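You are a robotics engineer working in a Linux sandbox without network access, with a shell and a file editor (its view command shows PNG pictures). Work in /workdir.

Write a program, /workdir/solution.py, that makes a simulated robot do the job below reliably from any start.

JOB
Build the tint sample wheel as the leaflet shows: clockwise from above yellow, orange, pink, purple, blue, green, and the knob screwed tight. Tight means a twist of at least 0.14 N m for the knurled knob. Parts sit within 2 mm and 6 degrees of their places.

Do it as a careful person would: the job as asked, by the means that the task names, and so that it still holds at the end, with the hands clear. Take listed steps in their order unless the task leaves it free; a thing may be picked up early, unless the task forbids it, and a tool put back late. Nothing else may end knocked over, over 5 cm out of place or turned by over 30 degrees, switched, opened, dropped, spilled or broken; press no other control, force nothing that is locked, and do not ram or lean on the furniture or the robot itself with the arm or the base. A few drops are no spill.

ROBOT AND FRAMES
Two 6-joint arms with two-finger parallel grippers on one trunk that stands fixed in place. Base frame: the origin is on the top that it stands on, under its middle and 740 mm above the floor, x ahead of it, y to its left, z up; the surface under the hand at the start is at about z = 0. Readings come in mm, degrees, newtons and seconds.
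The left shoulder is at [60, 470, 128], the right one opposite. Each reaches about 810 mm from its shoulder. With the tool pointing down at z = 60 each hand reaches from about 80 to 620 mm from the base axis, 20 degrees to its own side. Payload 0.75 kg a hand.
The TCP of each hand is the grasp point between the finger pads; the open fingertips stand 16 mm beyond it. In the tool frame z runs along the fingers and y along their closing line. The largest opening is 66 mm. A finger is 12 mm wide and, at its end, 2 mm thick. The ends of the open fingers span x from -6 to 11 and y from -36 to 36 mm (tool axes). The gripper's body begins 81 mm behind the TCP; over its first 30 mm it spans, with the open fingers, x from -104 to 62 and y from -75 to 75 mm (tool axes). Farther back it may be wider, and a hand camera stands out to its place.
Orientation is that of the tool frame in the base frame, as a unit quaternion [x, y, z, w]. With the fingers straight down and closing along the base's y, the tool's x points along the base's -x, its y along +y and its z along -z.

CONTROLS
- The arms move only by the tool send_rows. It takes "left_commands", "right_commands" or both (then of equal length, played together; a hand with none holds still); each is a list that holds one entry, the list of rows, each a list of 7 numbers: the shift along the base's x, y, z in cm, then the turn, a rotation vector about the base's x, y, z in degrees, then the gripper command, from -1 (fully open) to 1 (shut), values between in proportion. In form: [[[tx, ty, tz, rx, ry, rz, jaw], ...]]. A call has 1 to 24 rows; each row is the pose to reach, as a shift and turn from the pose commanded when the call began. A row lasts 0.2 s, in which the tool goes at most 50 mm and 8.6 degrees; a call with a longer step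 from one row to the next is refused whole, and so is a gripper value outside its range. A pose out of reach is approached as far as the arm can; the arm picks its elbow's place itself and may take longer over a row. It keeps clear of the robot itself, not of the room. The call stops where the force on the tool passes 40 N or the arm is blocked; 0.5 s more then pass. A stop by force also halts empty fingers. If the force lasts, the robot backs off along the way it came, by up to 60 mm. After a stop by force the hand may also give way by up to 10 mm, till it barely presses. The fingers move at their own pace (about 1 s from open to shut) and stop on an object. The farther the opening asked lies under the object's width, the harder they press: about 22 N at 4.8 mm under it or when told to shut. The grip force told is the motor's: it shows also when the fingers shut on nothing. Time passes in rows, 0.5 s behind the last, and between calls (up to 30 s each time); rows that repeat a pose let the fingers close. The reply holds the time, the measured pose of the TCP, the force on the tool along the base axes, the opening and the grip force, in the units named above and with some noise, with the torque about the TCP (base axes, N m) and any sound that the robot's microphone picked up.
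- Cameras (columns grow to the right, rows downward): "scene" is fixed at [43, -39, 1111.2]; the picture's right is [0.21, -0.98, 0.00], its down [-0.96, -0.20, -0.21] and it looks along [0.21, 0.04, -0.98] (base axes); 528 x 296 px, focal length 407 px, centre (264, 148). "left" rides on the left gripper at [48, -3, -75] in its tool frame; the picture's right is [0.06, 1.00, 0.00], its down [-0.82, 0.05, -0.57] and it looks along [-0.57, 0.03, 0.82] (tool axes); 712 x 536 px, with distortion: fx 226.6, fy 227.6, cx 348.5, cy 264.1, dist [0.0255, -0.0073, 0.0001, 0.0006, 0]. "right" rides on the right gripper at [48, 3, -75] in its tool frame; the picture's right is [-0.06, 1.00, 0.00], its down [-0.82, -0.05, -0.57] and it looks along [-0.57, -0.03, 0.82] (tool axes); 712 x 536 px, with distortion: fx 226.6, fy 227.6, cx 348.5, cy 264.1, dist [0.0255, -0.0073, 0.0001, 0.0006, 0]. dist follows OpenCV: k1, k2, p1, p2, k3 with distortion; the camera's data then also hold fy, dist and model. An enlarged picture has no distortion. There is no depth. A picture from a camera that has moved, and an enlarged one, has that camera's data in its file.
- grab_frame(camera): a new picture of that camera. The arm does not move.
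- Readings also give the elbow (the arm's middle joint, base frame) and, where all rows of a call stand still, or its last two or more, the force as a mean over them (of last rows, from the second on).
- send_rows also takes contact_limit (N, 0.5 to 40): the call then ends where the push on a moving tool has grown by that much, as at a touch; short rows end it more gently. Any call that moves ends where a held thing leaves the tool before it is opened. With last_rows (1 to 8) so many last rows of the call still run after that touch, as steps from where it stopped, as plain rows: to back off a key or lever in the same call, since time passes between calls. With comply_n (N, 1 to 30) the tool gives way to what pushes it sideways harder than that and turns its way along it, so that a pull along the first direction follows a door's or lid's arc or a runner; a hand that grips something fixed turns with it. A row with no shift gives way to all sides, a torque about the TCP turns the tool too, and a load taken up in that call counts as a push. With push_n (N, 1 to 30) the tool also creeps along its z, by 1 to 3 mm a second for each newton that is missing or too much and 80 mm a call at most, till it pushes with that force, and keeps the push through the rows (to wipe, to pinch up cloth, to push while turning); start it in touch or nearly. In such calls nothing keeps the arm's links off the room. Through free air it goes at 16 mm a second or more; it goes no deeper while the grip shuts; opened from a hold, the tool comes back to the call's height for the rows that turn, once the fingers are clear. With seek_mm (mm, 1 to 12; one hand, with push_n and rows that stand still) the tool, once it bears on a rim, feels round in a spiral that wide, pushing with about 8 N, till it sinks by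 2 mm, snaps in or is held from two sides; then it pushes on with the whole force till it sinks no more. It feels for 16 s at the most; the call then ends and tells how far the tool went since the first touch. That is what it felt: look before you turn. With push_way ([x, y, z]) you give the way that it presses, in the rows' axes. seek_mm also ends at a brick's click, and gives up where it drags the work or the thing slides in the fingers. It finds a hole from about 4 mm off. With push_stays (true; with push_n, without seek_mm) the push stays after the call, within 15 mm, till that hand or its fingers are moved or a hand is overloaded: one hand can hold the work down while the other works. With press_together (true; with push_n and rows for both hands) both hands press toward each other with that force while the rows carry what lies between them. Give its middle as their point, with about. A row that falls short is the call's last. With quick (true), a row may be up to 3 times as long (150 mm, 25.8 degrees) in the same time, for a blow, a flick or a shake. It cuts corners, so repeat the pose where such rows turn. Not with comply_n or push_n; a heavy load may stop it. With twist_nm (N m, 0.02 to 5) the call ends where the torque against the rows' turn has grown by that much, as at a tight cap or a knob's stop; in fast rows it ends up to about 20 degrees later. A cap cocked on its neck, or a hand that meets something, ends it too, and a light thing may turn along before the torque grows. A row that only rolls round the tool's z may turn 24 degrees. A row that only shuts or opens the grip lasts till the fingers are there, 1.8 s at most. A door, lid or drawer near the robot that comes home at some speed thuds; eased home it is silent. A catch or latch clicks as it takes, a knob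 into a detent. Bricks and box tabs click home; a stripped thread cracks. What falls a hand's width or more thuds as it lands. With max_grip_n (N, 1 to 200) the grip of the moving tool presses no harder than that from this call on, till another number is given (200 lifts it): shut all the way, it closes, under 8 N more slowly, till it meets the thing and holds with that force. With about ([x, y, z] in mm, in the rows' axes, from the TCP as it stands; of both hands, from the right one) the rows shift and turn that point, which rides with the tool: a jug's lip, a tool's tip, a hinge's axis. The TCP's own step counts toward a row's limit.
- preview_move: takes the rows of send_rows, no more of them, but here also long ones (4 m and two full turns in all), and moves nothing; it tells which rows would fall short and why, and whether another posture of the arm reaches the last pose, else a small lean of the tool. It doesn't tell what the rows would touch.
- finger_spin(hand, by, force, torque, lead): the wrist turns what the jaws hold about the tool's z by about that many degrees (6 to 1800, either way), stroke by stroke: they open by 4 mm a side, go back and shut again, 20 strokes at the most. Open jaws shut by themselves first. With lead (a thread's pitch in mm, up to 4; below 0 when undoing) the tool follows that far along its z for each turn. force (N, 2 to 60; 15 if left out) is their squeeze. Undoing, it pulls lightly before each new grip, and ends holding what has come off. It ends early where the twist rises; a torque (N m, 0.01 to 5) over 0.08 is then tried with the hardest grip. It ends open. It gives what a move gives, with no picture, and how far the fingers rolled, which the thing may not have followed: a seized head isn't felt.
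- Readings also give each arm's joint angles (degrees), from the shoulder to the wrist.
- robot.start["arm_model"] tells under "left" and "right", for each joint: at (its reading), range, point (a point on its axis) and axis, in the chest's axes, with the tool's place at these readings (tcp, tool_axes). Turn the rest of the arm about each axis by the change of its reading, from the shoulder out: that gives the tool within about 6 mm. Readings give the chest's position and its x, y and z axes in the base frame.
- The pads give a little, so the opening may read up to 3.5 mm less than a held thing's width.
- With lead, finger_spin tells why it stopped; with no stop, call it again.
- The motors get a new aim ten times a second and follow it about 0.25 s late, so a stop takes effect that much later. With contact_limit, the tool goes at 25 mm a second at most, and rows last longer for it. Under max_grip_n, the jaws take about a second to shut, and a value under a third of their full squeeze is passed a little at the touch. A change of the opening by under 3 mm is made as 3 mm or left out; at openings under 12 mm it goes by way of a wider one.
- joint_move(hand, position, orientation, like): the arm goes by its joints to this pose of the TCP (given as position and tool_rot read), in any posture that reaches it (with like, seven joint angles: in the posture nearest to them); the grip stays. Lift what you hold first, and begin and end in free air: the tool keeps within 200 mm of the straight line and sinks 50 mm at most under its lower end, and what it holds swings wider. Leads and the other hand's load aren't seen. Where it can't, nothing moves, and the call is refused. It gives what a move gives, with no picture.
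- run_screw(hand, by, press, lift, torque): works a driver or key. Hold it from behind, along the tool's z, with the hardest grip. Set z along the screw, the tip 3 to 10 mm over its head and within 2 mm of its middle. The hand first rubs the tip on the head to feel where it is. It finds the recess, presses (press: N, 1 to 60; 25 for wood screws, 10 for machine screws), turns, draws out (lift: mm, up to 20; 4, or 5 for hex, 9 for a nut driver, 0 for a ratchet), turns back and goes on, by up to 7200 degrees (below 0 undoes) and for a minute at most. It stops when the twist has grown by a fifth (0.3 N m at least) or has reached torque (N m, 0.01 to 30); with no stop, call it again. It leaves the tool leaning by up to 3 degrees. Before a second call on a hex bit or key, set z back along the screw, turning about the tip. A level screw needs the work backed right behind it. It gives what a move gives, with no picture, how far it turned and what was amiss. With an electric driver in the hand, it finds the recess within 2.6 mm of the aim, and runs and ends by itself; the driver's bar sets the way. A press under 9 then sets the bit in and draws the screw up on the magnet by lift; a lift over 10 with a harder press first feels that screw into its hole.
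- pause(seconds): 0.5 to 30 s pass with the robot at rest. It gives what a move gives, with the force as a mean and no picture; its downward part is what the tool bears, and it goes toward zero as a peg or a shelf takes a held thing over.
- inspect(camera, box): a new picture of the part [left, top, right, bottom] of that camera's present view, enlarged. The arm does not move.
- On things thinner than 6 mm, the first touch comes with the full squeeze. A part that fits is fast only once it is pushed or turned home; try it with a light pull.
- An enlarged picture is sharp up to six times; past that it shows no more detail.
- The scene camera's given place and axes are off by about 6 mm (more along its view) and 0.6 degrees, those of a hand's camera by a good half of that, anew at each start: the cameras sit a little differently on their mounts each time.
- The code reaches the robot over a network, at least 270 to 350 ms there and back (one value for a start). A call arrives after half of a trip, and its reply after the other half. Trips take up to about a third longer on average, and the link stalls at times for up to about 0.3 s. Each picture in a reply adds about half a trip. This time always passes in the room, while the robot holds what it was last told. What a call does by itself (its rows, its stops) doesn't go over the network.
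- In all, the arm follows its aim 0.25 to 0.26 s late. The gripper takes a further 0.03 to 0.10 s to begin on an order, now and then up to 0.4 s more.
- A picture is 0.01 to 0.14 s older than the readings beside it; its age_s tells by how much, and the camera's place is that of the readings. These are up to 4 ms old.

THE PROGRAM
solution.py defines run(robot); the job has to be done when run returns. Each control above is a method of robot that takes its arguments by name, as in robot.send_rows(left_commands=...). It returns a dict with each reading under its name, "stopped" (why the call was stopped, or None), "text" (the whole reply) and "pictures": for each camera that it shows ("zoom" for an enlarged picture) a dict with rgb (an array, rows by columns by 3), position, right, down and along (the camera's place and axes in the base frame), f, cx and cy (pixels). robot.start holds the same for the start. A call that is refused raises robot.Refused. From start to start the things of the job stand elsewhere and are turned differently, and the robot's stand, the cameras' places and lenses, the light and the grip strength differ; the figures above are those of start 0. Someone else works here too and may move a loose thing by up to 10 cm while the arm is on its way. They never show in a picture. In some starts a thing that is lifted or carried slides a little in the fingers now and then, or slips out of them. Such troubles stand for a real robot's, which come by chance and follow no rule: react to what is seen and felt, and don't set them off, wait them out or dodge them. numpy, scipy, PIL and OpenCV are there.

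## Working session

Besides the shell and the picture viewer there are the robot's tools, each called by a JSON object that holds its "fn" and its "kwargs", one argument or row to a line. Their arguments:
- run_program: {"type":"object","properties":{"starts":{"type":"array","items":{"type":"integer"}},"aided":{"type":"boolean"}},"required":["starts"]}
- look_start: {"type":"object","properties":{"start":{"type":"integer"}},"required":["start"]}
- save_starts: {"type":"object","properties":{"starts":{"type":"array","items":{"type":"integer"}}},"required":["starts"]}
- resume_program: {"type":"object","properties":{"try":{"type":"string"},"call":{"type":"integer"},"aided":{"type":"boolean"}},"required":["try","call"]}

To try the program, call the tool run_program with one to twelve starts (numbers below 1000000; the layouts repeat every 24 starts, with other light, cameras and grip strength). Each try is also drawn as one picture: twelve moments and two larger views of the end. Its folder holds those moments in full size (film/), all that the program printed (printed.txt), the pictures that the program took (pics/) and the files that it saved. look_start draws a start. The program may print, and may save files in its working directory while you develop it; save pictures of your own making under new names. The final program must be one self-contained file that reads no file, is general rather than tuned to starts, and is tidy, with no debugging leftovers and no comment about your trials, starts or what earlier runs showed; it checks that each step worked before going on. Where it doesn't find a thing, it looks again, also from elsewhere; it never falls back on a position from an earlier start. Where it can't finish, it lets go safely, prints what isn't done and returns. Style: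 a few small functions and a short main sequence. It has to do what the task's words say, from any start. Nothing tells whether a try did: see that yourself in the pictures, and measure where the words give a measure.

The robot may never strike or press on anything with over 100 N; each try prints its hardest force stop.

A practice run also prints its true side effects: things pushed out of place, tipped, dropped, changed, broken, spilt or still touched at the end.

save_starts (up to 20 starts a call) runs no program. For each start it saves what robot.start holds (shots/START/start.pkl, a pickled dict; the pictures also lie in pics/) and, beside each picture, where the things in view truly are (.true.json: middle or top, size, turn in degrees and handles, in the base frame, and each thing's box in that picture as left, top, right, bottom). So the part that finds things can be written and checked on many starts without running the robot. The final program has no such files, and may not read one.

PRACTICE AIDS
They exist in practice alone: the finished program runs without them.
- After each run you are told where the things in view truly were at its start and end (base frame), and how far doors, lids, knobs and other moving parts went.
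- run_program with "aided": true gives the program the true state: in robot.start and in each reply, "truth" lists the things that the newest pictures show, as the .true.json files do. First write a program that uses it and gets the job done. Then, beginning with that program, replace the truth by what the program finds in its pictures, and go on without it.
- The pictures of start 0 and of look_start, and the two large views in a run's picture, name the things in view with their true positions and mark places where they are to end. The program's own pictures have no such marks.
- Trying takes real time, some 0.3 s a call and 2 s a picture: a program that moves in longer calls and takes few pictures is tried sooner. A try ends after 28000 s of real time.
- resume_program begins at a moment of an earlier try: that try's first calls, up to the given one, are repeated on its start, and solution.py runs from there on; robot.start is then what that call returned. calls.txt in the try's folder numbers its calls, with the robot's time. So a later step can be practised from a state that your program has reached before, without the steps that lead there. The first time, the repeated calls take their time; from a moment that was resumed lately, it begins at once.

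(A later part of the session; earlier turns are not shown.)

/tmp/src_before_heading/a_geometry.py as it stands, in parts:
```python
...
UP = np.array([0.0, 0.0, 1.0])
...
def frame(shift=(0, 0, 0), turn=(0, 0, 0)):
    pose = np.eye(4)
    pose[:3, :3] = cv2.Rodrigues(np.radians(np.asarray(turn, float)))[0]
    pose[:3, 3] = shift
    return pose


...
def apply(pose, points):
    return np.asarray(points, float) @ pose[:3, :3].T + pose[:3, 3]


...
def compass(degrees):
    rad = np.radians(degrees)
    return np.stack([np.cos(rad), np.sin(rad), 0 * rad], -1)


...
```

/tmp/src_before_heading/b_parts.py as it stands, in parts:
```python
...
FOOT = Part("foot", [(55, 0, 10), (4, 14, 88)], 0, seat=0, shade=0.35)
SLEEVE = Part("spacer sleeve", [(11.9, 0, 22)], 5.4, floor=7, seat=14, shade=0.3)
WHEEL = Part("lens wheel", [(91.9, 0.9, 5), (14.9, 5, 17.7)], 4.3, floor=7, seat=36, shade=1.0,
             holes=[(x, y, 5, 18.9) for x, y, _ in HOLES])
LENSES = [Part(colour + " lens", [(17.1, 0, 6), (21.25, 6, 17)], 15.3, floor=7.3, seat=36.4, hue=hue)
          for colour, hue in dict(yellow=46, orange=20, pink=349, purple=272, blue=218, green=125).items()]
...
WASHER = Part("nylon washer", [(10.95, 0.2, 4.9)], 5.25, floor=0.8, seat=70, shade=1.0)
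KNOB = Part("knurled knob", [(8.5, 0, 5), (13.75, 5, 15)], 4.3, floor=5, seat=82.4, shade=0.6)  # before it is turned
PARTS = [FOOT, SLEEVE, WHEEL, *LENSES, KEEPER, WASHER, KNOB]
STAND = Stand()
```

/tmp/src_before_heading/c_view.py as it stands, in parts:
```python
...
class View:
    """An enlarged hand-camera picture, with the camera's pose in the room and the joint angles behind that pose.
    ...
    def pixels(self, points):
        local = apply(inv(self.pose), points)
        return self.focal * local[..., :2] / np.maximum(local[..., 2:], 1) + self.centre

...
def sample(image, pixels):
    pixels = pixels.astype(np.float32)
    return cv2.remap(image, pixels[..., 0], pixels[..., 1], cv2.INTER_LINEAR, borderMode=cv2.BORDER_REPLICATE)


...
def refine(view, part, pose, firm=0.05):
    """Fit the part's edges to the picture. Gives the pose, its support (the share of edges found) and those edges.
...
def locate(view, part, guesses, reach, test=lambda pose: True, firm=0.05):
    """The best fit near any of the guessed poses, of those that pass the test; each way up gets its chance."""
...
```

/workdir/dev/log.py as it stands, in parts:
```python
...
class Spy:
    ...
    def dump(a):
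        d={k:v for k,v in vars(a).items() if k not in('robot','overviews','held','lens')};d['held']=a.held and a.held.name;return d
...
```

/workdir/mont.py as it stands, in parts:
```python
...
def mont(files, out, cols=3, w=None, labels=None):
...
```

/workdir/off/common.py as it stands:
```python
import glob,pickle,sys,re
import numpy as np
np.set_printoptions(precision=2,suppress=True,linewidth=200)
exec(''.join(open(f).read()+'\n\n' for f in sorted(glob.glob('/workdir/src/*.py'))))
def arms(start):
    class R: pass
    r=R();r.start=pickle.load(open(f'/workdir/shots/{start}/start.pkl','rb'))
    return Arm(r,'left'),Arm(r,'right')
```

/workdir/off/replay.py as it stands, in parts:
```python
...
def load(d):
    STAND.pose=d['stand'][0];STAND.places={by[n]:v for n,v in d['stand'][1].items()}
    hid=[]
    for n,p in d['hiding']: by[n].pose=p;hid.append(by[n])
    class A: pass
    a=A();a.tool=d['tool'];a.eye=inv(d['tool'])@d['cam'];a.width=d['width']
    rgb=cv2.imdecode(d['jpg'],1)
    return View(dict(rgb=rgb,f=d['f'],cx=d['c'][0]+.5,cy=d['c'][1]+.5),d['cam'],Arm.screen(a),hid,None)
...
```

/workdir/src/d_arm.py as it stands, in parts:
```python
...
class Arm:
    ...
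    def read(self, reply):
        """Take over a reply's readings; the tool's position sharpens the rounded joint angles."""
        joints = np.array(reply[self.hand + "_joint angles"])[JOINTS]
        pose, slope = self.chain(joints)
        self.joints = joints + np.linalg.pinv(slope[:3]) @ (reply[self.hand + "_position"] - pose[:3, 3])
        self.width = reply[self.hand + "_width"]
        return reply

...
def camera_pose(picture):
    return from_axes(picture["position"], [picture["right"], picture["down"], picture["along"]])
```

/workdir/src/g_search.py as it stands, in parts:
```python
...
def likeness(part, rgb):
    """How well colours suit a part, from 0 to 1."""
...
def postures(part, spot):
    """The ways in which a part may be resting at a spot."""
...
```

{"fn": "run_program", "kwargs": {
  "starts": [18,19,20,21,22,23]
}}

```text
start 18: the program ran to its end; ended at 1331 s after 745 calls; force stops 0; side effects: none; picture: runs/047_start18/film.png
truly, at the start (base frame, mm): spacer sleeve middle [280.0, 110.0, 23.0], turned -80.0 degrees; lens wheel middle [275.0, 267.0, 24.0], turned 1.0 degrees; yellow sample lens middle [339.0, -325.0, 21.0], turned -90.0 degrees; orange sample lens middle [229.0, -197.0, 15.0], turned -61.0 degrees; pink sample lens middle [363.0, -424.0, 21.0], turned 96.0 degrees; purple sample lens middle [278.0, -449.0, 21.0], turned 72.0 degrees; blue sample lens middle [339.0, -247.0, 21.0], turned -90.0 degrees; green sample lens middle [211.0, -333.0, 9.0], turned 121.0 degrees; keeper disc middle [438.0, -193.0, 19.0], turned -22.0 degrees; nylon washer middle [429.0, -350.0, 22.0], turned -90.0 degrees; knurled knob middle [451.0, -461.0, 12.0], turned -140.0 degrees; right tint wheel parts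 board middle [359.0, -325.0, 12.0], turned -90.0 degrees; left tint wheel parts board middle [354.0, 220.0, 12.0], turned -80.0 degrees; red tape gun middle [273.0, 829.0, 29.0], turned 10.0 degrees
truly, at the end (base frame, mm): lens wheel middle [354.0, -36.0, 45.0], turned -46.0 degrees; yellow sample lens middle [416.0, -55.0, 45.0], turned -98.0 degrees; orange sample lens middle [369.0, -98.0, 45.0], turned -169.0 degrees; pink sample lens middle [308.0, -81.0, 45.0], turned 49.0 degrees; purple sample lens middle [293.0, -18.0, 45.0], turned 59.0 degrees; blue sample lens middle [339.0, 26.0, 45.0], turned -105.0 degrees; green sample lens middle [401.0, 8.0, 45.0], turned 50.0 degrees; keeper disc middle [354.0, -36.0, 62.0], turned -65.0 degrees; knurled knob middle [354.0, -36.0, 83.0], turned -139.0 degrees; right tint wheel parts board middle [359.0, -325.0, 12.0], turned -90.0 degrees; left tint wheel parts board middle [354.0, 220.0, 12.0], turned -80.0 degrees
pink lens: it is no longer where it was

start 19: the program ran to its end; ended at 1351 s after 797 calls; force stops 0; side effects: none; picture: runs/047_start19/film.png
truly, at the start (base frame, mm): spacer sleeve middle [197.0, 121.0, 11.0], turned -12.0 degrees; lens wheel middle [332.0, 289.0, 27.0], turned -83.0 degrees; yellow sample lens middle [293.0, -339.0, 21.0], turned -85.0 degrees; orange sample lens middle [196.0, -227.0, 21.0], turned -161.0 degrees; pink sample lens middle [297.0, -439.0, 21.0], turned 15.0 degrees; purple sample lens middle [166.0, -350.0, 9.0], turned 28.0 degrees; blue sample lens middle [452.0, -363.0, 16.0], turned 75.0 degrees; green sample lens middle [119.0, -250.0, 9.0], turned 2.0 degrees; keeper disc middle [377.0, -263.0, 20.0], turned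 -85.0 degrees; nylon washer middle [385.0, -356.0, 22.0], turned -85.0 degrees; knurled knob middle [399.0, -464.0, 12.0], turned -71.0 degrees; left tint wheel parts board middle [316.0, 269.0, 12.0], turned -83.0 degrees; right tint wheel parts board middle [313.0, -337.0, 12.0], turned -85.0 degrees; red tape gun middle [223.0, 829.0, 29.0], turned 10.0 degrees
truly, at the end (base frame, mm): lens wheel middle [310.0, -48.0, 45.0], turned -108.0 degrees; yellow sample lens middle [371.0, -67.0, 45.0], turned -136.0 degrees; orange sample lens middle [323.0, -110.0, 45.0], turned -167.0 degrees; pink sample lens middle [263.0, -90.0, 45.0], turned -3.0 degrees; purple sample lens middle [249.0, -28.0, 45.0], turned 139.0 degrees; blue sample lens middle [297.0, 15.0, 45.0], turned 77.0 degrees; green sample lens middle [358.0, -5.0, 45.0], turned -59.0 degrees; keeper disc middle [310.0, -48.0, 62.0], turned -43.0 degrees; knurled knob middle [310.0, -48.0, 83.0], turned -99.0 degrees; right tint wheel parts board middle [313.0, -337.0, 12.0], turned -85.0 degrees; left tint wheel parts board middle [315.0, 270.0, 12.0], turned -83.0 degrees

start 20: the program ran to its end; ended at 1313 s after 837 calls; force stops 0; side effects: none; picture: runs/047_start20/film.png
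truly, at the start (base frame, mm): spacer sleeve middle [183.0, 131.0, 23.0], turned 120.0 degrees; lens wheel middle [289.0, 285.0, 23.0], turned 105.0 degrees; yellow sample lens middle [294.0, -323.0, 21.0], turned -89.0 degrees; orange sample lens middle [164.0, -189.0, 9.0], turned -1.0 degrees; pink sample lens middle [302.0, -424.0, 21.0], turned 76.0 degrees; purple sample lens middle [228.0, -444.0, 21.0], turned 48.0 degrees; blue sample lens middle [433.0, -350.0, 21.0], turned 102.0 degrees; green sample lens middle [196.0, -373.0, 21.0], turned 161.0 degrees; keeper disc middle [383.0, -254.0, 20.0], turned -89.0 degrees; nylon washer middle [384.0, -347.0, 22.0], turned -89.0 degrees; knurled knob middle [368.0, -427.0, 20.0], turned -128.0 degrees; right tint wheel parts board middle [314.0, -322.0, 12.0], turned -89.0 degrees; left tint wheel parts board middle [264.0, 188.0, 12.0], turned -80.0 degrees; red tape gun middle [223.0, 829.0, 29.0], turned 10.0 degrees; wheel foot middle [309.0, -45.0, 45.0], turned -90.0 degrees
truly, at the end (base frame, mm): lens wheel middle [309.0, -44.0, 45.0], turned 107.0 degrees; yellow sample lens middle [371.0, -26.0, 45.0], turned -116.0 degrees; orange sample lens middle [356.0, -88.0, 45.0], turned 41.0 degrees; pink sample lens middle [295.0, -106.0, 45.0], turned 59.0 degrees; purple sample lens middle [249.0, -63.0, 45.0], turned 144.0 degrees; blue sample lens middle [263.0, 0.0, 45.0], turned 83.0 degrees; green sample lens middle [324.0, 18.0, 45.0], turned -107.0 degrees; keeper disc middle [310.0, -44.0, 62.0], turned -41.0 degrees; nylon washer middle [309.0, -43.0, 72.0], turned -110.0 degrees; knurled knob middle [309.0, -44.0, 83.0], turned -144.0 degrees; right tint wheel parts board middle [313.0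, -323.0, 12.0], turned -89.0 degrees; left tint wheel parts board middle [263.0, 189.0, 12.0], turned -80.0 degrees

start 21: the program ran to its end; ended at 1286 s after 808 calls; force stops 0; side effects: none; picture: runs/047_start21/film.png
truly, at the start (base frame, mm): spacer sleeve middle [205.0, 140.0, 11.0], turned 26.0 degrees; lens wheel middle [439.0, 369.0, 22.0], turned 128.0 degrees; yellow sample lens middle [305.0, -344.0, 21.0], turned 83.0 degrees; orange sample lens middle [276.0, -416.0, 21.0], turned 144.0 degrees; pink sample lens middle [404.0, -442.0, 21.0], turned 161.0 degrees; purple sample lens middle [194.0, -221.0, 9.0], turned 105.0 degrees; blue sample lens middle [493.0, -357.0, 21.0], turned -169.0 degrees; green sample lens middle [180.0, -342.0, 9.0], turned -23.0 degrees; keeper disc middle [408.0, -224.0, 20.0], turned 171.0 degrees; nylon washer middle [440.0, -366.0, 22.0], turned -87.0 degrees; knurled knob middle [489.0, -421.0, 20.0], turned -27.0 degrees; left tint wheel parts board middle [373.0, 267.0, 12.0], turned -96.0 degrees; right tint wheel parts board middle [369.0, -345.0, 12.0], turned -87.0 degrees; red tape gun middle [273.0, 829.0, 29.0], turned 10.0 degrees
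truly, at the end (base frame, mm): lens wheel middle [357.0, -46.0, 45.0], turned 102.0 degrees; yellow sample lens middle [420.0, -33.0, 45.0], turned 50.0 degrees; orange sample lens middle [400.0, -94.0, 45.0], turned -176.0 degrees; pink sample lens middle [338.0, -107.0, 45.0], turned 133.0 degrees; purple sample lens middle [295.0, -60.0, 45.0], turned 101.0 degrees; blue sample lens middle [315.0, 1.0, 45.0], turned -137.0 degrees; green sample lens middle [377.0, 14.0, 45.0], turned 64.0 degrees; keeper disc middle [357.0, -46.0, 62.0], turned 165.0 degrees; nylon washer middle [358.0, -46.0, 72.0], turned -34.0 degrees; knurled knob middle [357.0, -46.0, 83.0], turned -26.0 degrees; right tint wheel parts board middle [369.0, -345.0, 12.0], turned -87.0 degrees; left tint wheel parts board middle [373.0, 267.0, 12.0], turned -96.0 degrees

start 22: the program ran to its end; ended at 1500 s after 879 calls; force stops 0; side effects: none; picture: runs/047_start22/film.png
truly, at the start (base frame, mm): spacer sleeve middle [186.0, 183.0, 23.0], turned 75.0 degrees; lens wheel middle [308.0, 242.0, 27.0], turned -85.0 degrees; yellow sample lens middle [297.0, -333.0, 21.0], turned -88.0 degrees; orange sample lens middle [148.0, -268.0, 9.0], turned -131.0 degrees; pink sample lens middle [307.0, -422.0, 21.0], turned 178.0 degrees; purple sample lens middle [142.0, -350.0, 9.0], turned 87.0 degrees; blue sample lens middle [294.0, -255.0, 21.0], turned -88.0 degrees; green sample lens middle [151.0, -194.0, 9.0], turned -162.0 degrees; keeper disc middle [384.0, -262.0, 20.0], turned -88.0 degrees; nylon washer middle [387.0, -355.0, 22.0], turned -88.0 degrees; knurled knob middle [411.0, -415.0, 20.0], turned 52.0 degrees; right tint wheel parts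 board middle [317.0, -332.0, 12.0], turned -88.0 degrees; left tint wheel parts board middle [291.0, 223.0, 12.0], turned -85.0 degrees; wheel foot middle [309.0, -45.0, 45.0], turned -90.0 degrees; tint wheel leaflet middle [580.0, -74.0, 133.0], turned -90.0 degrees; red tape gun middle [223.0, 829.0, 29.0], turned 10.0 degrees
truly, at the end (base frame, mm): lens wheel middle [310.0, -48.0, 45.0], turned -99.0 degrees; yellow sample lens middle [373.0, -57.0, 45.0], turned -144.0 degrees; orange sample lens middle [333.0, -108.0, 45.0], turned 141.0 degrees; pink sample lens middle [270.0, -98.0, 45.0], turned -178.0 degrees; purple sample lens middle [246.0, -38.0, 45.0], turned 150.0 degrees; blue sample lens middle [286.0, 12.0, 45.0], turned -122.0 degrees; green sample lens middle [349.0, 2.0, 45.0], turned 120.0 degrees; keeper disc middle [310.0, -48.0, 62.0], turned -56.0 degrees; knurled knob middle [310.0, -48.0, 83.0], turned 90.0 degrees; right tint wheel parts board middle [316.0, -332.0, 12.0], turned -88.0 degrees; left tint wheel parts board middle [289.0, 224.0, 12.0], turned -85.0 degrees
blue lens: it is no longer where it was
nylon washer: it was not found

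start 23: the program ran to its end; ended at 1335 s after 826 calls; force stops 0; side effects: none; picture: runs/047_start23/film.png
truly, at the start (base frame, mm): spacer sleeve middle [171.0, 126.0, 11.0], turned 49.0 degrees; lens wheel middle [342.0, 151.0, 28.0], turned 77.0 degrees; yellow sample lens middle [292.0, -393.0, 21.0], turned -159.0 degrees; orange sample lens middle [218.0, -219.0, 15.0], turned -13.0 degrees; pink sample lens middle [498.0, -380.0, 15.0], turned -15.0 degrees; purple sample lens middle [221.0, -401.0, 15.0], turned -17.0 degrees; blue sample lens middle [312.0, -191.0, 17.0], turned 17.0 degrees; green sample lens middle [203.0, -299.0, 9.0], turned 41.0 degrees; keeper disc middle [449.0, -191.0, 18.0], turned -43.0 degrees; nylon washer middle [429.0, -350.0, 22.0], turned -90.0 degrees; knurled knob middle [395.0, -459.0, 12.0], turned 112.0 degrees; wheel foot middle [359.0, -45.0, 45.0], turned -90.0 degrees; left tint wheel parts board middle [361.0, 189.0, 12.0], turned -81.0 degrees; right tint wheel parts board middle [359.0, -325.0, 12.0], turned -90.0 degrees; tint wheel leaflet middle [629.0, -45.0, 133.0], turned -90.0 degrees
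truly, at the end (base frame, mm): spacer sleeve middle [358.0, -45.0, 25.0], turned 9.0 degrees; lens wheel middle [358.0, -44.0, 45.0], turned 75.0 degrees; yellow sample lens middle [419.0, -61.0, 45.0], turned 176.0 degrees; orange sample lens middle [374.0, -106.0, 45.0], turned -118.0 degrees; pink sample lens middle [313.0, -89.0, 45.0], turned 15.0 degrees; purple sample lens middle [297.0, -28.0, 45.0], turned 135.0 degrees; blue sample lens middle [342.0, 17.0, 45.0], turned -26.0 degrees; green sample lens middle [403.0, 0.0, 45.0], turned 107.0 degrees; keeper disc middle [358.0, -44.0, 62.0], turned -75.0 degrees; nylon washer middle [358.0, -45.0, 72.0], turned -36.0 degrees; knurled knob middle [358.0, -45.0, 83.0], turned 82.0 degrees; right tint wheel parts board middle [359.0, -325.0, 12.0], turned -90.0 degrees; left tint wheel parts board middle [361.0, 189.0, 12.0], turned -81.0 degrees
```

View /workdir/runs/047_start22/film.png

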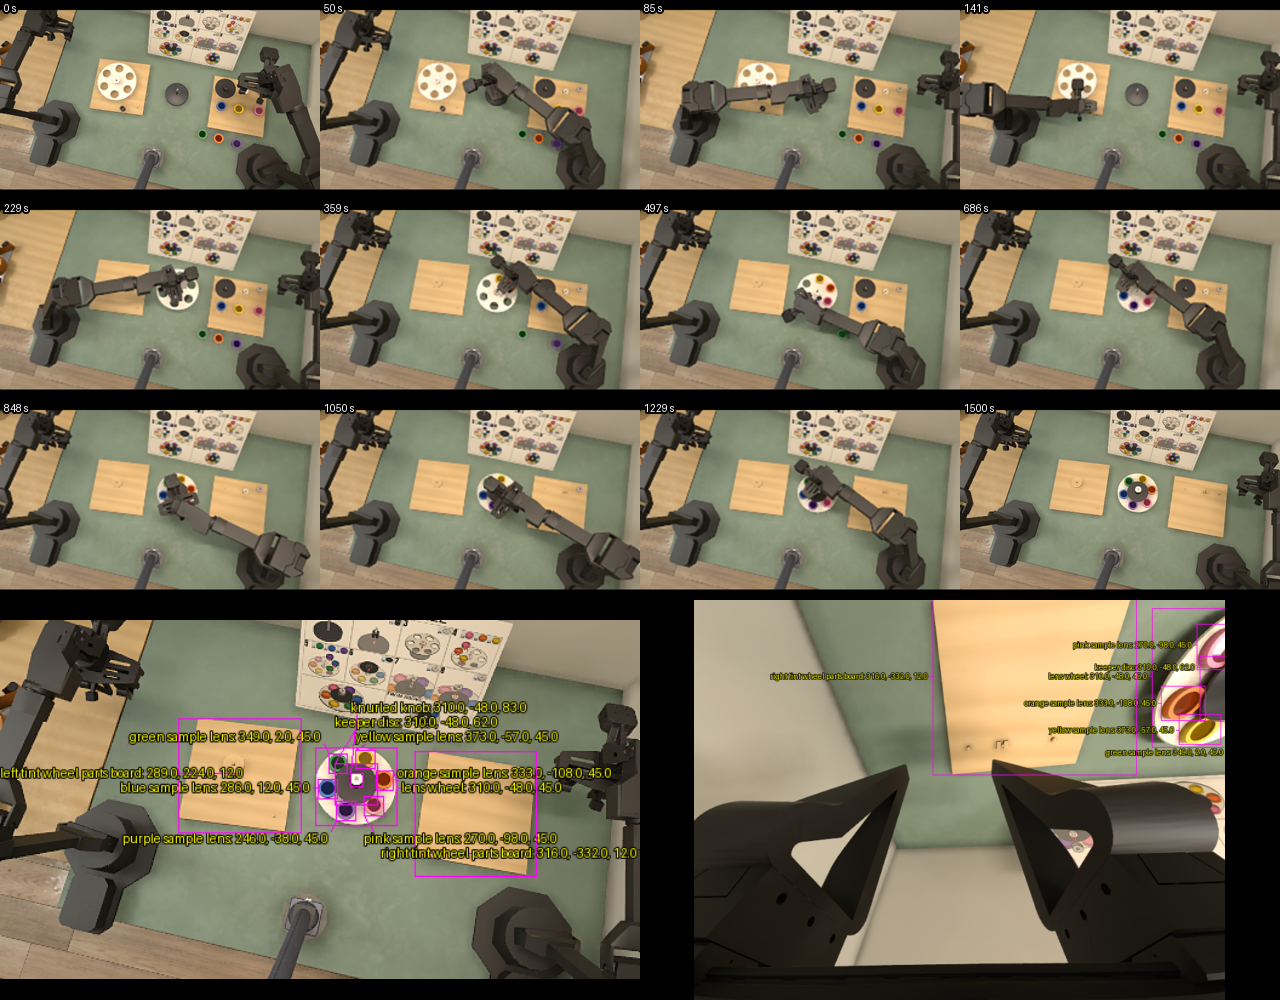

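```bash
cd /workdir && ls runs/047_start22 runs/047_start22/film; ls runs/047_start22/pics | wc -l; ls runs/047_start22/pics | tail -12; tail -5 runs/047_start22/calls.txt; cat mont.py
```

```text
runs/047_start22:
calls.txt
film
film.png
pics
printed.txt
solution.py

runs/047_start22/film:
00_0s.png
01_50s.png
02_85s.png
03_141s.png
04_229s.png
05_359s.png
06_497s.png
07_686s.png
08_848s.png
09_1050s.png
10_1229s.png
11_1500s.png
342
934_zoom.json
934_zoom.png
935_zoom.json
935_zoom.png
937_zoom.json
937_zoom.png
938_zoom.json
938_zoom.png
941_zoom.json
941_zoom.png
942_zoom.json
942_zoom.png
875 1490.0 s preview_move
876 1493.3 s send_rows
877 1493.6 s inspect
878 1495.5 s inspect
879 1500.0 s send_rows
import sys
from PIL import Image, ImageDraw
def mont(files, out, cols=3, w=None, labels=None):
    ims=[Image.open(f).convert('RGB') if isinstance(f,str) else Image.fromarray(f) for f in files]
    if w: ims=[i.resize((w,int(i.height*w/i.width)),Image.LANCZOS) for i in ims]
    W=max(i.width for i in ims);H=max(i.height for i in ims)
    rows=(len(ims)+cols-1)//cols
    M=Image.new('RGB',(W*cols,H*rows))
    d=ImageDraw.Draw(M)
    for k,i in enumerate(ims):
        M.paste(i,((k%cols)*W,(k//cols)*H))
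        t=labels[k] if labels else (files[k] if isinstance(files[k],str) else str(k))
        d.text(((k%cols)*W+3,(k//cols)*H+3),str(t)[-40:],fill=(255,0,0))
    M.save(out)
if __name__=='__main__':
    mont(sys.argv[4:],sys.argv[1],int(sys.argv[2]),int(sys.argv[3]) or None)
```

```bash
cd /workdir && python3 - <<'E'
import glob,json,re
from mont import mont
import numpy as np
fs=sorted(glob.glob('runs/047_start22/pics/*_zoom.png'),key=lambda f:int(re.findall(r'(\d+)_zoom',f)[0]))
print(len(fs))
for i,f in enumerate(fs[-75:]):
    j=json.load(open(f[:-3]+'json'))
    if i==0: print(j)
mont(fs[-66:-18],'/tmp/m.png',8,200)
E
```

```text
168
{'position': [258.7, -127.3, 236.2], 'right': [-0.8189, 0.5736, -0.0217], 'down': [0.3329, 0.5053, 0.7962], 'along': [0.4677, 0.6447, -0.6047], 'f': 1358.0, 'cx': 361.9, 'cy': 617.5, 'age_s': 0.028}
```

View /tmp/m.png

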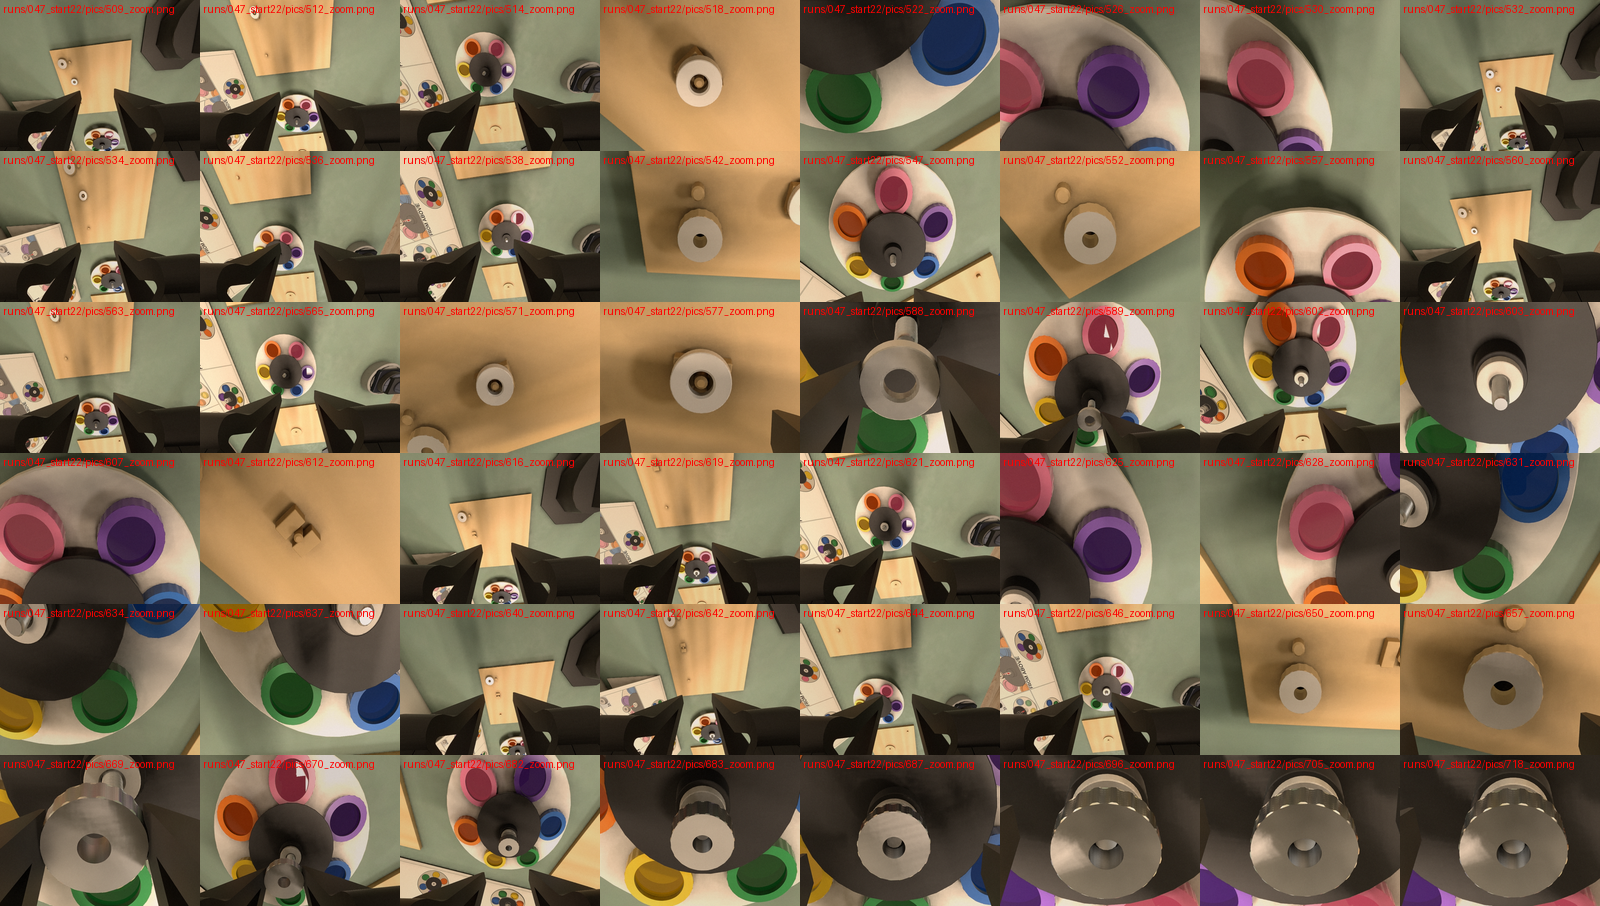

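```bash
cd /workdir && cat > off/wb0.py <<'E'
exec(open('/workdir/off/common.py').read())
import json
from PIL import Image
def load(f):
    j=json.load(open(f[:-3]+'json'));j['rgb']=np.array(Image.open(f).convert('RGB'))
    return View(j,camera_pose(j),None,(),None)
def spot(v,z):
    r=v.pose[:3,:3]@np.r_[(v.size/2-v.centre)/v.focal,1];return v.pose[:3,3]+r*(z-v.pose[2,3])/r[2]
STAND.pose=frame((309,-45,0))
for n,part in ((518,WASHER),(571,WASHER),(577,WASHER),(542,KNOB),(552,KNOB),(650,KNOB),(657,KNOB),(603,WASHER)):
    f=f'runs/047_start22/pics/{n}_zoom.png'
    try: v=load(f)
    except Exception as e: print(n,e);continue
    s=spot(v,22 if n!=603 else 72)
    pose,sup,_=locate(v,part,postures(part,s),24)
    ring = np.linspace(0.45, 0.9, 6)[:, None, None] * part.width / 2 * compass(np.arange(0, 360, 15))
    c=sample(v.rgb,v.pixels(apply(pose,ring+np.mean(part.tiers[-1][1:])*UP)))
    print(n,part.name,round(sup,2),pose[:3,3],pose[:3,2],np.median(c.reshape(-1,3),0),round(likeness(part,c).mean(),2),[round(float(likeness(l,c).mean()),2) for l in LENSES])
E
python3 off/wb0.py; ls runs/*/ -d | wc -l; ls runs/04[27]*/pics/*_zoom.png | wc -l
```

```text
518 nylon washer 1.0 [ 388.35 -355.8    17.65] [-0.03 -0.   -1.  ] [211. 187. 158.] 0.25 [0.2, 0.27, 0.0, 0.0, 0.0, 0.0]
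571 nylon washer 0.93 [ 392.58 -364.4    15.29] [-0.01  0.02  1.  ] [166. 147. 126.] 0.18 [0.13, 0.15, 0.0, 0.0, 0.0, 0.0]
577 nylon washer 0.96 [ 389.9  -361.64   14.59] [0.01 0.03 1.  ] [164. 146. 125.] 0.19 [0.13, 0.16, 0.0, 0.0, 0.0, 0.0]
542 knurled knob 0.98 [ 413.74 -420.05    6.77] [0.02 0.02 1.  ] [162.  142.5 118. ] 0.43 [0.19, 0.18, 0.0, 0.0, 0.0, 0.0]
552 knurled knob 1.0 [ 414.73 -424.73    8.92] [0.01 0.03 1.  ] [165.5 145.  121. ] 0.42 [0.2, 0.18, 0.0, 0.0, 0.0, 0.0]
650 knurled knob 0.98 [ 413.46 -420.19    6.71] [0.02 0.02 1.  ] [171.  150.5 125. ] 0.39 [0.2, 0.2, 0.0, 0.0, 0.0, 0.0]
657 knurled knob 0.96 [ 413.15 -420.46    7.69] [0.02 0.03 1.  ] [119.5 105.   86. ] 0.49 [0.13, 0.12, 0.0, 0.0, 0.0, 0.0]
603 nylon washer 0.9 [312.84 -48.9   67.64] [-0.01 -0.02 -1.  ] [235. 213. 181.] 0.32 [0.22, 0.14, 0.0, 0.0, 0.0, 0.0]
101
1612
```

```bash
cd /workdir && cat > off/wb1.py <<'E'
exec(open('/workdir/off/common.py').read())
import json,os
from PIL import Image
def load(f):
    j=json.load(open(f[:-3]+'json'));j['rgb']=np.array(Image.open(f).convert('RGB'))
    return View(j,camera_pose(j),None,(),None)
def spot(v,z):
    r=v.pose[:3,:3]@np.r_[(v.size/2-v.centre)/v.focal,1];return v.pose[:3,3]+r*(z-v.pose[2,3])/r[2]
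out={}
for d in sorted(glob.glob('runs/02[78]_*')+glob.glob('runs/03[45]_*')+glob.glob('runs/04[1247]_*')):
    fs=sorted(glob.glob(d+'/pics/*_zoom.png'),key=lambda f:int(re.findall(r'(\d+)_zoom',f)[0]))
    cols=[]
    for f in fs[3:12]+fs[13:22]:
        v=load(f);s=spot(v,0)
        pose,sup,_=locate(v,FOOT,[frame(s+h*UP) for h in(-10,0,10)],30)
        c=np.full(3,np.nan)
        if sup>0.5:
            ring=np.linspace(20,48,8)[:,None,None]*compass(np.arange(0,360,15))+10*UP
            c=np.median(sample(v.rgb,v.pixels(apply(pose,ring))).reshape(-1,3),0)
        cols.append(c)
    cols=np.array(cols);r,l=cols[:9],cols[9:]
    nr=lambda c:c/c.mean(-1,keepdims=True)
    out[d]=(np.nanmean(r,0),np.nanmean(l,0))
    print(d[5:],'R',np.nanmean(r,0).round(),nr(np.nanmean(r,0)),'sd',np.nanstd(nr(r),0).max().round(3),'L',np.nanmean(l,0).round(),nr(np.nanmean(l,0)),np.isnan(cols[:,0]).sum(),flush=True)
pickle.dump(out,open('/tmp/white.pkl','wb'))
E
time python3 off/wb1.py
```

```text
027_start29 R [95. 91. 91.] [1.03 0.99 0.98] sd 0.007 L [93. 92. 94.] [1.   0.99 1.01] 0
027_start3 R [97. 93. 89.] [1.04 1.   0.95] sd 0.006 L [91. 91. 93.] [0.99 1.   1.01] 0
027_start30 R [92. 86. 80.] [1.07 1.   0.93] sd 0.008 L [94. 90. 85.] [1.04 1.01 0.95] 0
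027_start32 R [80. 77. 76.] [1.04 0.99 0.97] sd 0.016 L [98. 96. 97.] [1.01 0.99 1.  ] 6
027_start35 R [88. 84. 84.] [1.03 0.99 0.98] sd 0.007 L [91. 89. 87.] [1.03 1.   0.98] 0
027_start7 R [102.  94.  88.] [1.07 0.99 0.93] sd 0.006 L [114. 115. 113.] [1.   1.01 0.99] 0
028_start24 R [83. 78. 77.] [1.05 0.98 0.97] sd 0.007 L [85. 82. 83.] [1.02 0.98 1.  ] 2
028_start25 R [97. 96. 96.] [1.01 0.99 1.  ] sd 0.004 L [108. 109. 111.] [0.99 1.   1.02] 0
028_start26 R [78. 75. 74.] [1.03 1.   0.97] sd 0.009 L [95. 94. 95.] [1. 1. 1.] 0
028_start28 R [80. 75. 73.] [1.05 0.99 0.96] sd 0.008 L [93. 94. 95.] [0.99 1.   1.01] 0
034_start27 R [87. 81. 76.] [1.07 0.99 0.94] sd 0.009 L [83. 79. 78.] [1.03 0.99 0.98] 0
034_start31 R [87. 83. 80.] [1.04 1.   0.96] sd 0.019 L [92. 86. 83.] [1.06 0.99 0.96] 1
034_start33 R [76. 74. 72.] [1.03 1.   0.97] sd 0.009 L [90. 91. 90.] [1.   1.01 0.99] 0
034_start34 R [100.  96.  95.] [1.03 0.99 0.98] sd 0.006 L [ 99.  97. 101.] [1.   0.98 1.02] 0
034_start48 R [78. 75. 74.] [1.03 0.99 0.98] sd 0.008 L [100.  91.  86.] [1.08 0.98 0.93] 0
034_start49 R [102. 100.  98.] [1.02 1.   0.98] sd 0.009 L [96. 89. 86.] [1.06 0.98 0.95] 0
035_start24 R [86. 82. 84.] [1.02 0.98 1.  ] sd 0.006 L [108. 105. 107.] [1.02 0.98 1.  ] 0
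035_start51 R [124. 110. 100.] [1.11 0.99 0.9 ] sd 0.009 L [96. 91. 88.] [1.05 0.99 0.96] 0
035_start53 R [99. 93. 87.] [1.06 1.   0.94] sd 0.008 L [86. 84. 84.] [1.02 1.   0.99] 0
035_start54 R [96. 92. 89.] [1.04 1.   0.96] sd 0.008 L [91. 87. 85.] [1.04 0.99 0.97] 3
041_start55 R [82. 80. 74.] [1.04 1.01 0.95] sd 0.006 L [84. 80. 74.] [1.07 1.01 0.93] 0
041_start56 R [83. 77. 72.] [1.08 0.99 0.93] sd 0.007 L [89. 87. 85.] [1.02 1.   0.98] 0
041_start57 R [87. 81. 76.] [1.07 1.   0.94] sd 0.008 L [99. 97. 95.] [1.02 1.   0.98] 0
041_start58 R [88. 82. 77.] [1.07 1.   0.94] sd 0.009 L [78. 74. 70.] [1.06 1.   0.95] 0
042_start12 R [91. 89. 90.] [1.01 0.99 1.  ] sd 0.011 L [91. 87. 89.] [1.03 0.97 1.  ] 2
042_start13 R [83. 81. 77.] [1.03 1.01 0.96] sd 0.006 L [81. 75. 72.] [1.07 0.98 0.95] 0
042_start14 R [68. 66. 65.] [1.03 0.99 0.98] sd 0.01 L [68. 68. 69.] [0.99 0.99 1.01] 0
042_start15 R [92. 87. 85.] [1.05 0.99 0.97] sd 0.025 L [85. 80. 77.] [1.05 0.99 0.96] 5
042_start16 R [77. 76. 78.] [0.99 0.99 1.02] sd 0.005 L [72. 71. 74.] [0.99 0.98 1.02] 0
042_start17 R [77. 74. 68.] [1.05 1.01 0.94] sd 0.011 L [68. 69. 65.] [1.01 1.02 0.97] 0
044_start15 R [86. 82. 78.] [1.05 0.99 0.95] sd 0.025 L [90. 86. 83.] [1.05 0.99 0.96] 6
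047_start18 R [98. 95. 91.] [1.04 1.   0.96] sd 0.008 L [94. 89. 84.] [1.06 1.   0.95] 0
047_start19 R [80. 71. 65.] [1.11 0.98 0.91] sd 0.006 L [81. 79. 78.] [1.02 1.   0.98] 1
047_start20 R [92. 90. 90.] [1.01 1.   0.99] sd 0.006 L [92. 90. 89.] [1.02 1.   0.99] 3
047_start21 R [91. 89. 86.] [1.02 1.   0.97] sd 0.007 L [110.  96.  88.] [1.13 0.98 0.9 ] 0
047_start22 R [78. 70. 62.] [1.11 1.   0.89] sd 0.011 L [89. 83. 75.] [1.08 1.01 0.91] 0
047_start23 R [85. 76. 70.] [1.1  0.99 0.91] sd 0.008 L [82. 77. 71.] [1.07 1.   0.93] 0
real	1m34.294s
user	1m14.018s
sys	0m6.010s
```

```bash
cd /workdir && cat > off/wb2.py <<'E'
exec(open('/workdir/off/common.py').read())
import os
W=pickle.load(open('/tmp/white.pkl','rb'))
BY={p.name:p for p in PARTS}
rows=[]
for d,(r,l) in W.items():
    if not os.path.exists(d+'/d.pkl'): continue
    for e in pickle.load(open(d+'/d.pkl','rb')):
        if e['tag'] in('find','is_seated') and e['part'] in BY and e['out'] is not None:
            part=BY[e['part']]
            rgb=cv2.imdecode(e['jpg'],1)
            v=View(dict(rgb=rgb,f=e['f'],cx=e['c'][0]+.5,cy=e['c'][1]+.5),e['cam'],None,(),None)
            _,sup,_=refine(v,part,e['out'])
            if sup<0.6: continue
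            ring = np.linspace(0.45, 0.9, 6)[:, None, None] * part.width / 2 * compass(np.arange(0, 360, 15))
            c=sample(v.rgb,v.pixels(apply(e['out'],ring+np.mean(part.tiers[-1][1:])*UP)))
            w=l if part in(SLEEVE,WHEEL) else r
            rows.append((d,e['n'],e['tag'],part.name,c,w/w.mean()))
pickle.dump(rows,open('/tmp/cols.pkl','wb'));print(len(rows))
E
time python3 off/wb2.py; cat > off/wb3.py <<'E'
exec(open('/workdir/off/common.py').read())
rows=pickle.load(open('/tmp/cols.pkl','rb'))
hsv=lambda c:cv2.cvtColor(np.float32(c).reshape(1,-1,3)/255,cv2.COLOR_RGB2HSV)[0]
for part in PARTS[1:]:
    R=[r for r in rows if r[3]==part.name]
    for bal in(0,1):
        cs=[r[4]/(r[5] if bal else 1) for r in R]
        H=np.array([hsv(np.median(c.reshape(-1,3),0))[0] for c in cs])
        if part.hue: H[:,0]=(H[:,0]-part.hue+180)%360-180
        own=np.array([likeness(part,c).mean() for c in cs]);riv=np.array([max(likeness(l,c).mean() for l in LENSES if l is not part) for c in cs])
        q=lambda x:np.percentile(x,[0,5,50,95,100]).round(2)
        print(f'{part.name:14}',len(R),'bal',bal,'hue',q(H[:,0]).round() if part.hue else '','viv',q(H[:,1]*(H[:,2]+.25)),'own',q(own)[:3],'riv',q(riv)[2:],'margin',(own-riv).min().round(2))
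E
python3 off/wb3.py
```

```text
800
spacer sleeve  76 bal 0 hue  viv [0.01 0.02 0.06 0.1  0.12] own [0.7  0.73 0.87] riv [0.02 0.04 0.06] margin 0.67
spacer sleeve  76 bal 1 hue  viv [0.02 0.02 0.04 0.09 0.09] own [0.75 0.77 0.88] riv [0.01 0.02 0.04] margin 0.73
lens wheel     53 bal 0 hue  viv [0.   0.   0.11 0.21 0.23] own [0.39 0.44 0.68] riv [0.05 0.15 0.18] margin 0.28
lens wheel     53 bal 1 hue  viv [0.04 0.05 0.09 0.12 0.18] own [0.39 0.56 0.71] riv [0.03 0.05 0.07] margin 0.35
yellow lens    81 bal 0 hue [-9. -8. -5. -4. -2.] viv [0.55 0.6  0.67 0.78 0.99] own [0.71 0.83 0.94] riv [0.2  0.24 0.26] margin 0.49
yellow lens    81 bal 1 hue [-6. -5. -3. -1. -1.] viv [0.53 0.58 0.64 0.76 0.89] own [0.62 0.8  0.97] riv [0.14 0.16 0.17] margin 0.51
orange lens    85 bal 0 hue [-4. -3. -1.  1.  1.] viv [0.56 0.61 0.68 0.87 0.92] own [0.75 0.91 0.96] riv [0.16 0.21 0.37] margin 0.38
orange lens    85 bal 1 hue [-3. -2. -1.  1.  3.] viv [0.53 0.57 0.64 0.82 0.86] own [0.67 0.88 0.95] riv [0.19 0.26 0.39] margin 0.28
pink lens      86 bal 0 hue [-6. -4.  0.  4.  7.] viv [0.35 0.37 0.45 0.53 0.58] own [0.66 0.77 0.91] riv [0.05 0.1  0.11] margin 0.63
pink lens      86 bal 1 hue [-7. -6. -4.  0.  2.] viv [0.32 0.35 0.42 0.48 0.5 ] own [0.58 0.63 0.78] riv [0.02 0.03 0.05] margin 0.56
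purple lens    91 bal 0 hue [-7. -5. -1. 15. 40.] viv [0.16 0.21 0.32 0.39 0.42] own [0.16 0.34 0.52] riv [0.   0.   0.02] margin 0.14
purple lens    91 bal 1 hue [-10.  -9.  -7.   2.  10.] viv [0.16 0.22 0.34 0.41 0.47] own [0.35 0.44 0.56] riv [0. 0. 0.] margin 0.35
blue lens      84 bal 0 hue [-6. -0.  6.  9. 12.] viv [0.23 0.29 0.38 0.45 0.49] own [0.54 0.63 0.77] riv [0. 0. 0.] margin 0.53
blue lens      84 bal 1 hue [-5. -1.  5.  8. 10.] viv [0.27 0.33 0.42 0.51 0.53] own [0.6  0.69 0.85] riv [0. 0. 0.] margin 0.6
green lens     80 bal 0 hue [-21. -19. -10.  -1.   1.] viv [0.19 0.21 0.25 0.32 0.36] own [0.29 0.34 0.47] riv [0.   0.   0.01] margin 0.29
green lens     80 bal 1 hue [-13. -10.  -5.   4.   5.] viv [0.19 0.21 0.24 0.34 0.36] own [0.33 0.38 0.48] riv [0. 0. 0.] margin 0.33
keeper disc    51 bal 0 hue  viv [0.03 0.04 0.07 0.11 0.11] own [0.64 0.68 0.8 ] riv [0.03 0.06 0.07] margin 0.61
keeper disc    51 bal 1 hue  viv [0.   0.01 0.03 0.05 0.06] own [0.66 0.75 0.86] riv [0.01 0.01 0.02] margin 0.65
nylon washer   52 bal 0 hue  viv [0.   0.03 0.15 0.22 0.25] own [0.24 0.36 0.51] riv [0.08 0.15 0.17] margin 0.18
nylon washer   52 bal 1 hue  viv [0.04 0.04 0.08 0.12 0.16] own [0.25 0.41 0.64] riv [0.03 0.04 0.07] margin 0.23
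knurled knob   61 bal 0 hue  viv [0.   0.01 0.14 0.2  0.24] own [0.22 0.28 0.51] riv [0.08 0.15 0.2 ] margin 0.06
knurled knob   61 bal 1 hue  viv [0.01 0.03 0.07 0.11 0.16] own [0.19 0.26 0.71] riv [0.03 0.06 0.07] margin 0.12
real	0m21.108s
user	0m19.961s
sys	0m0.884s
```

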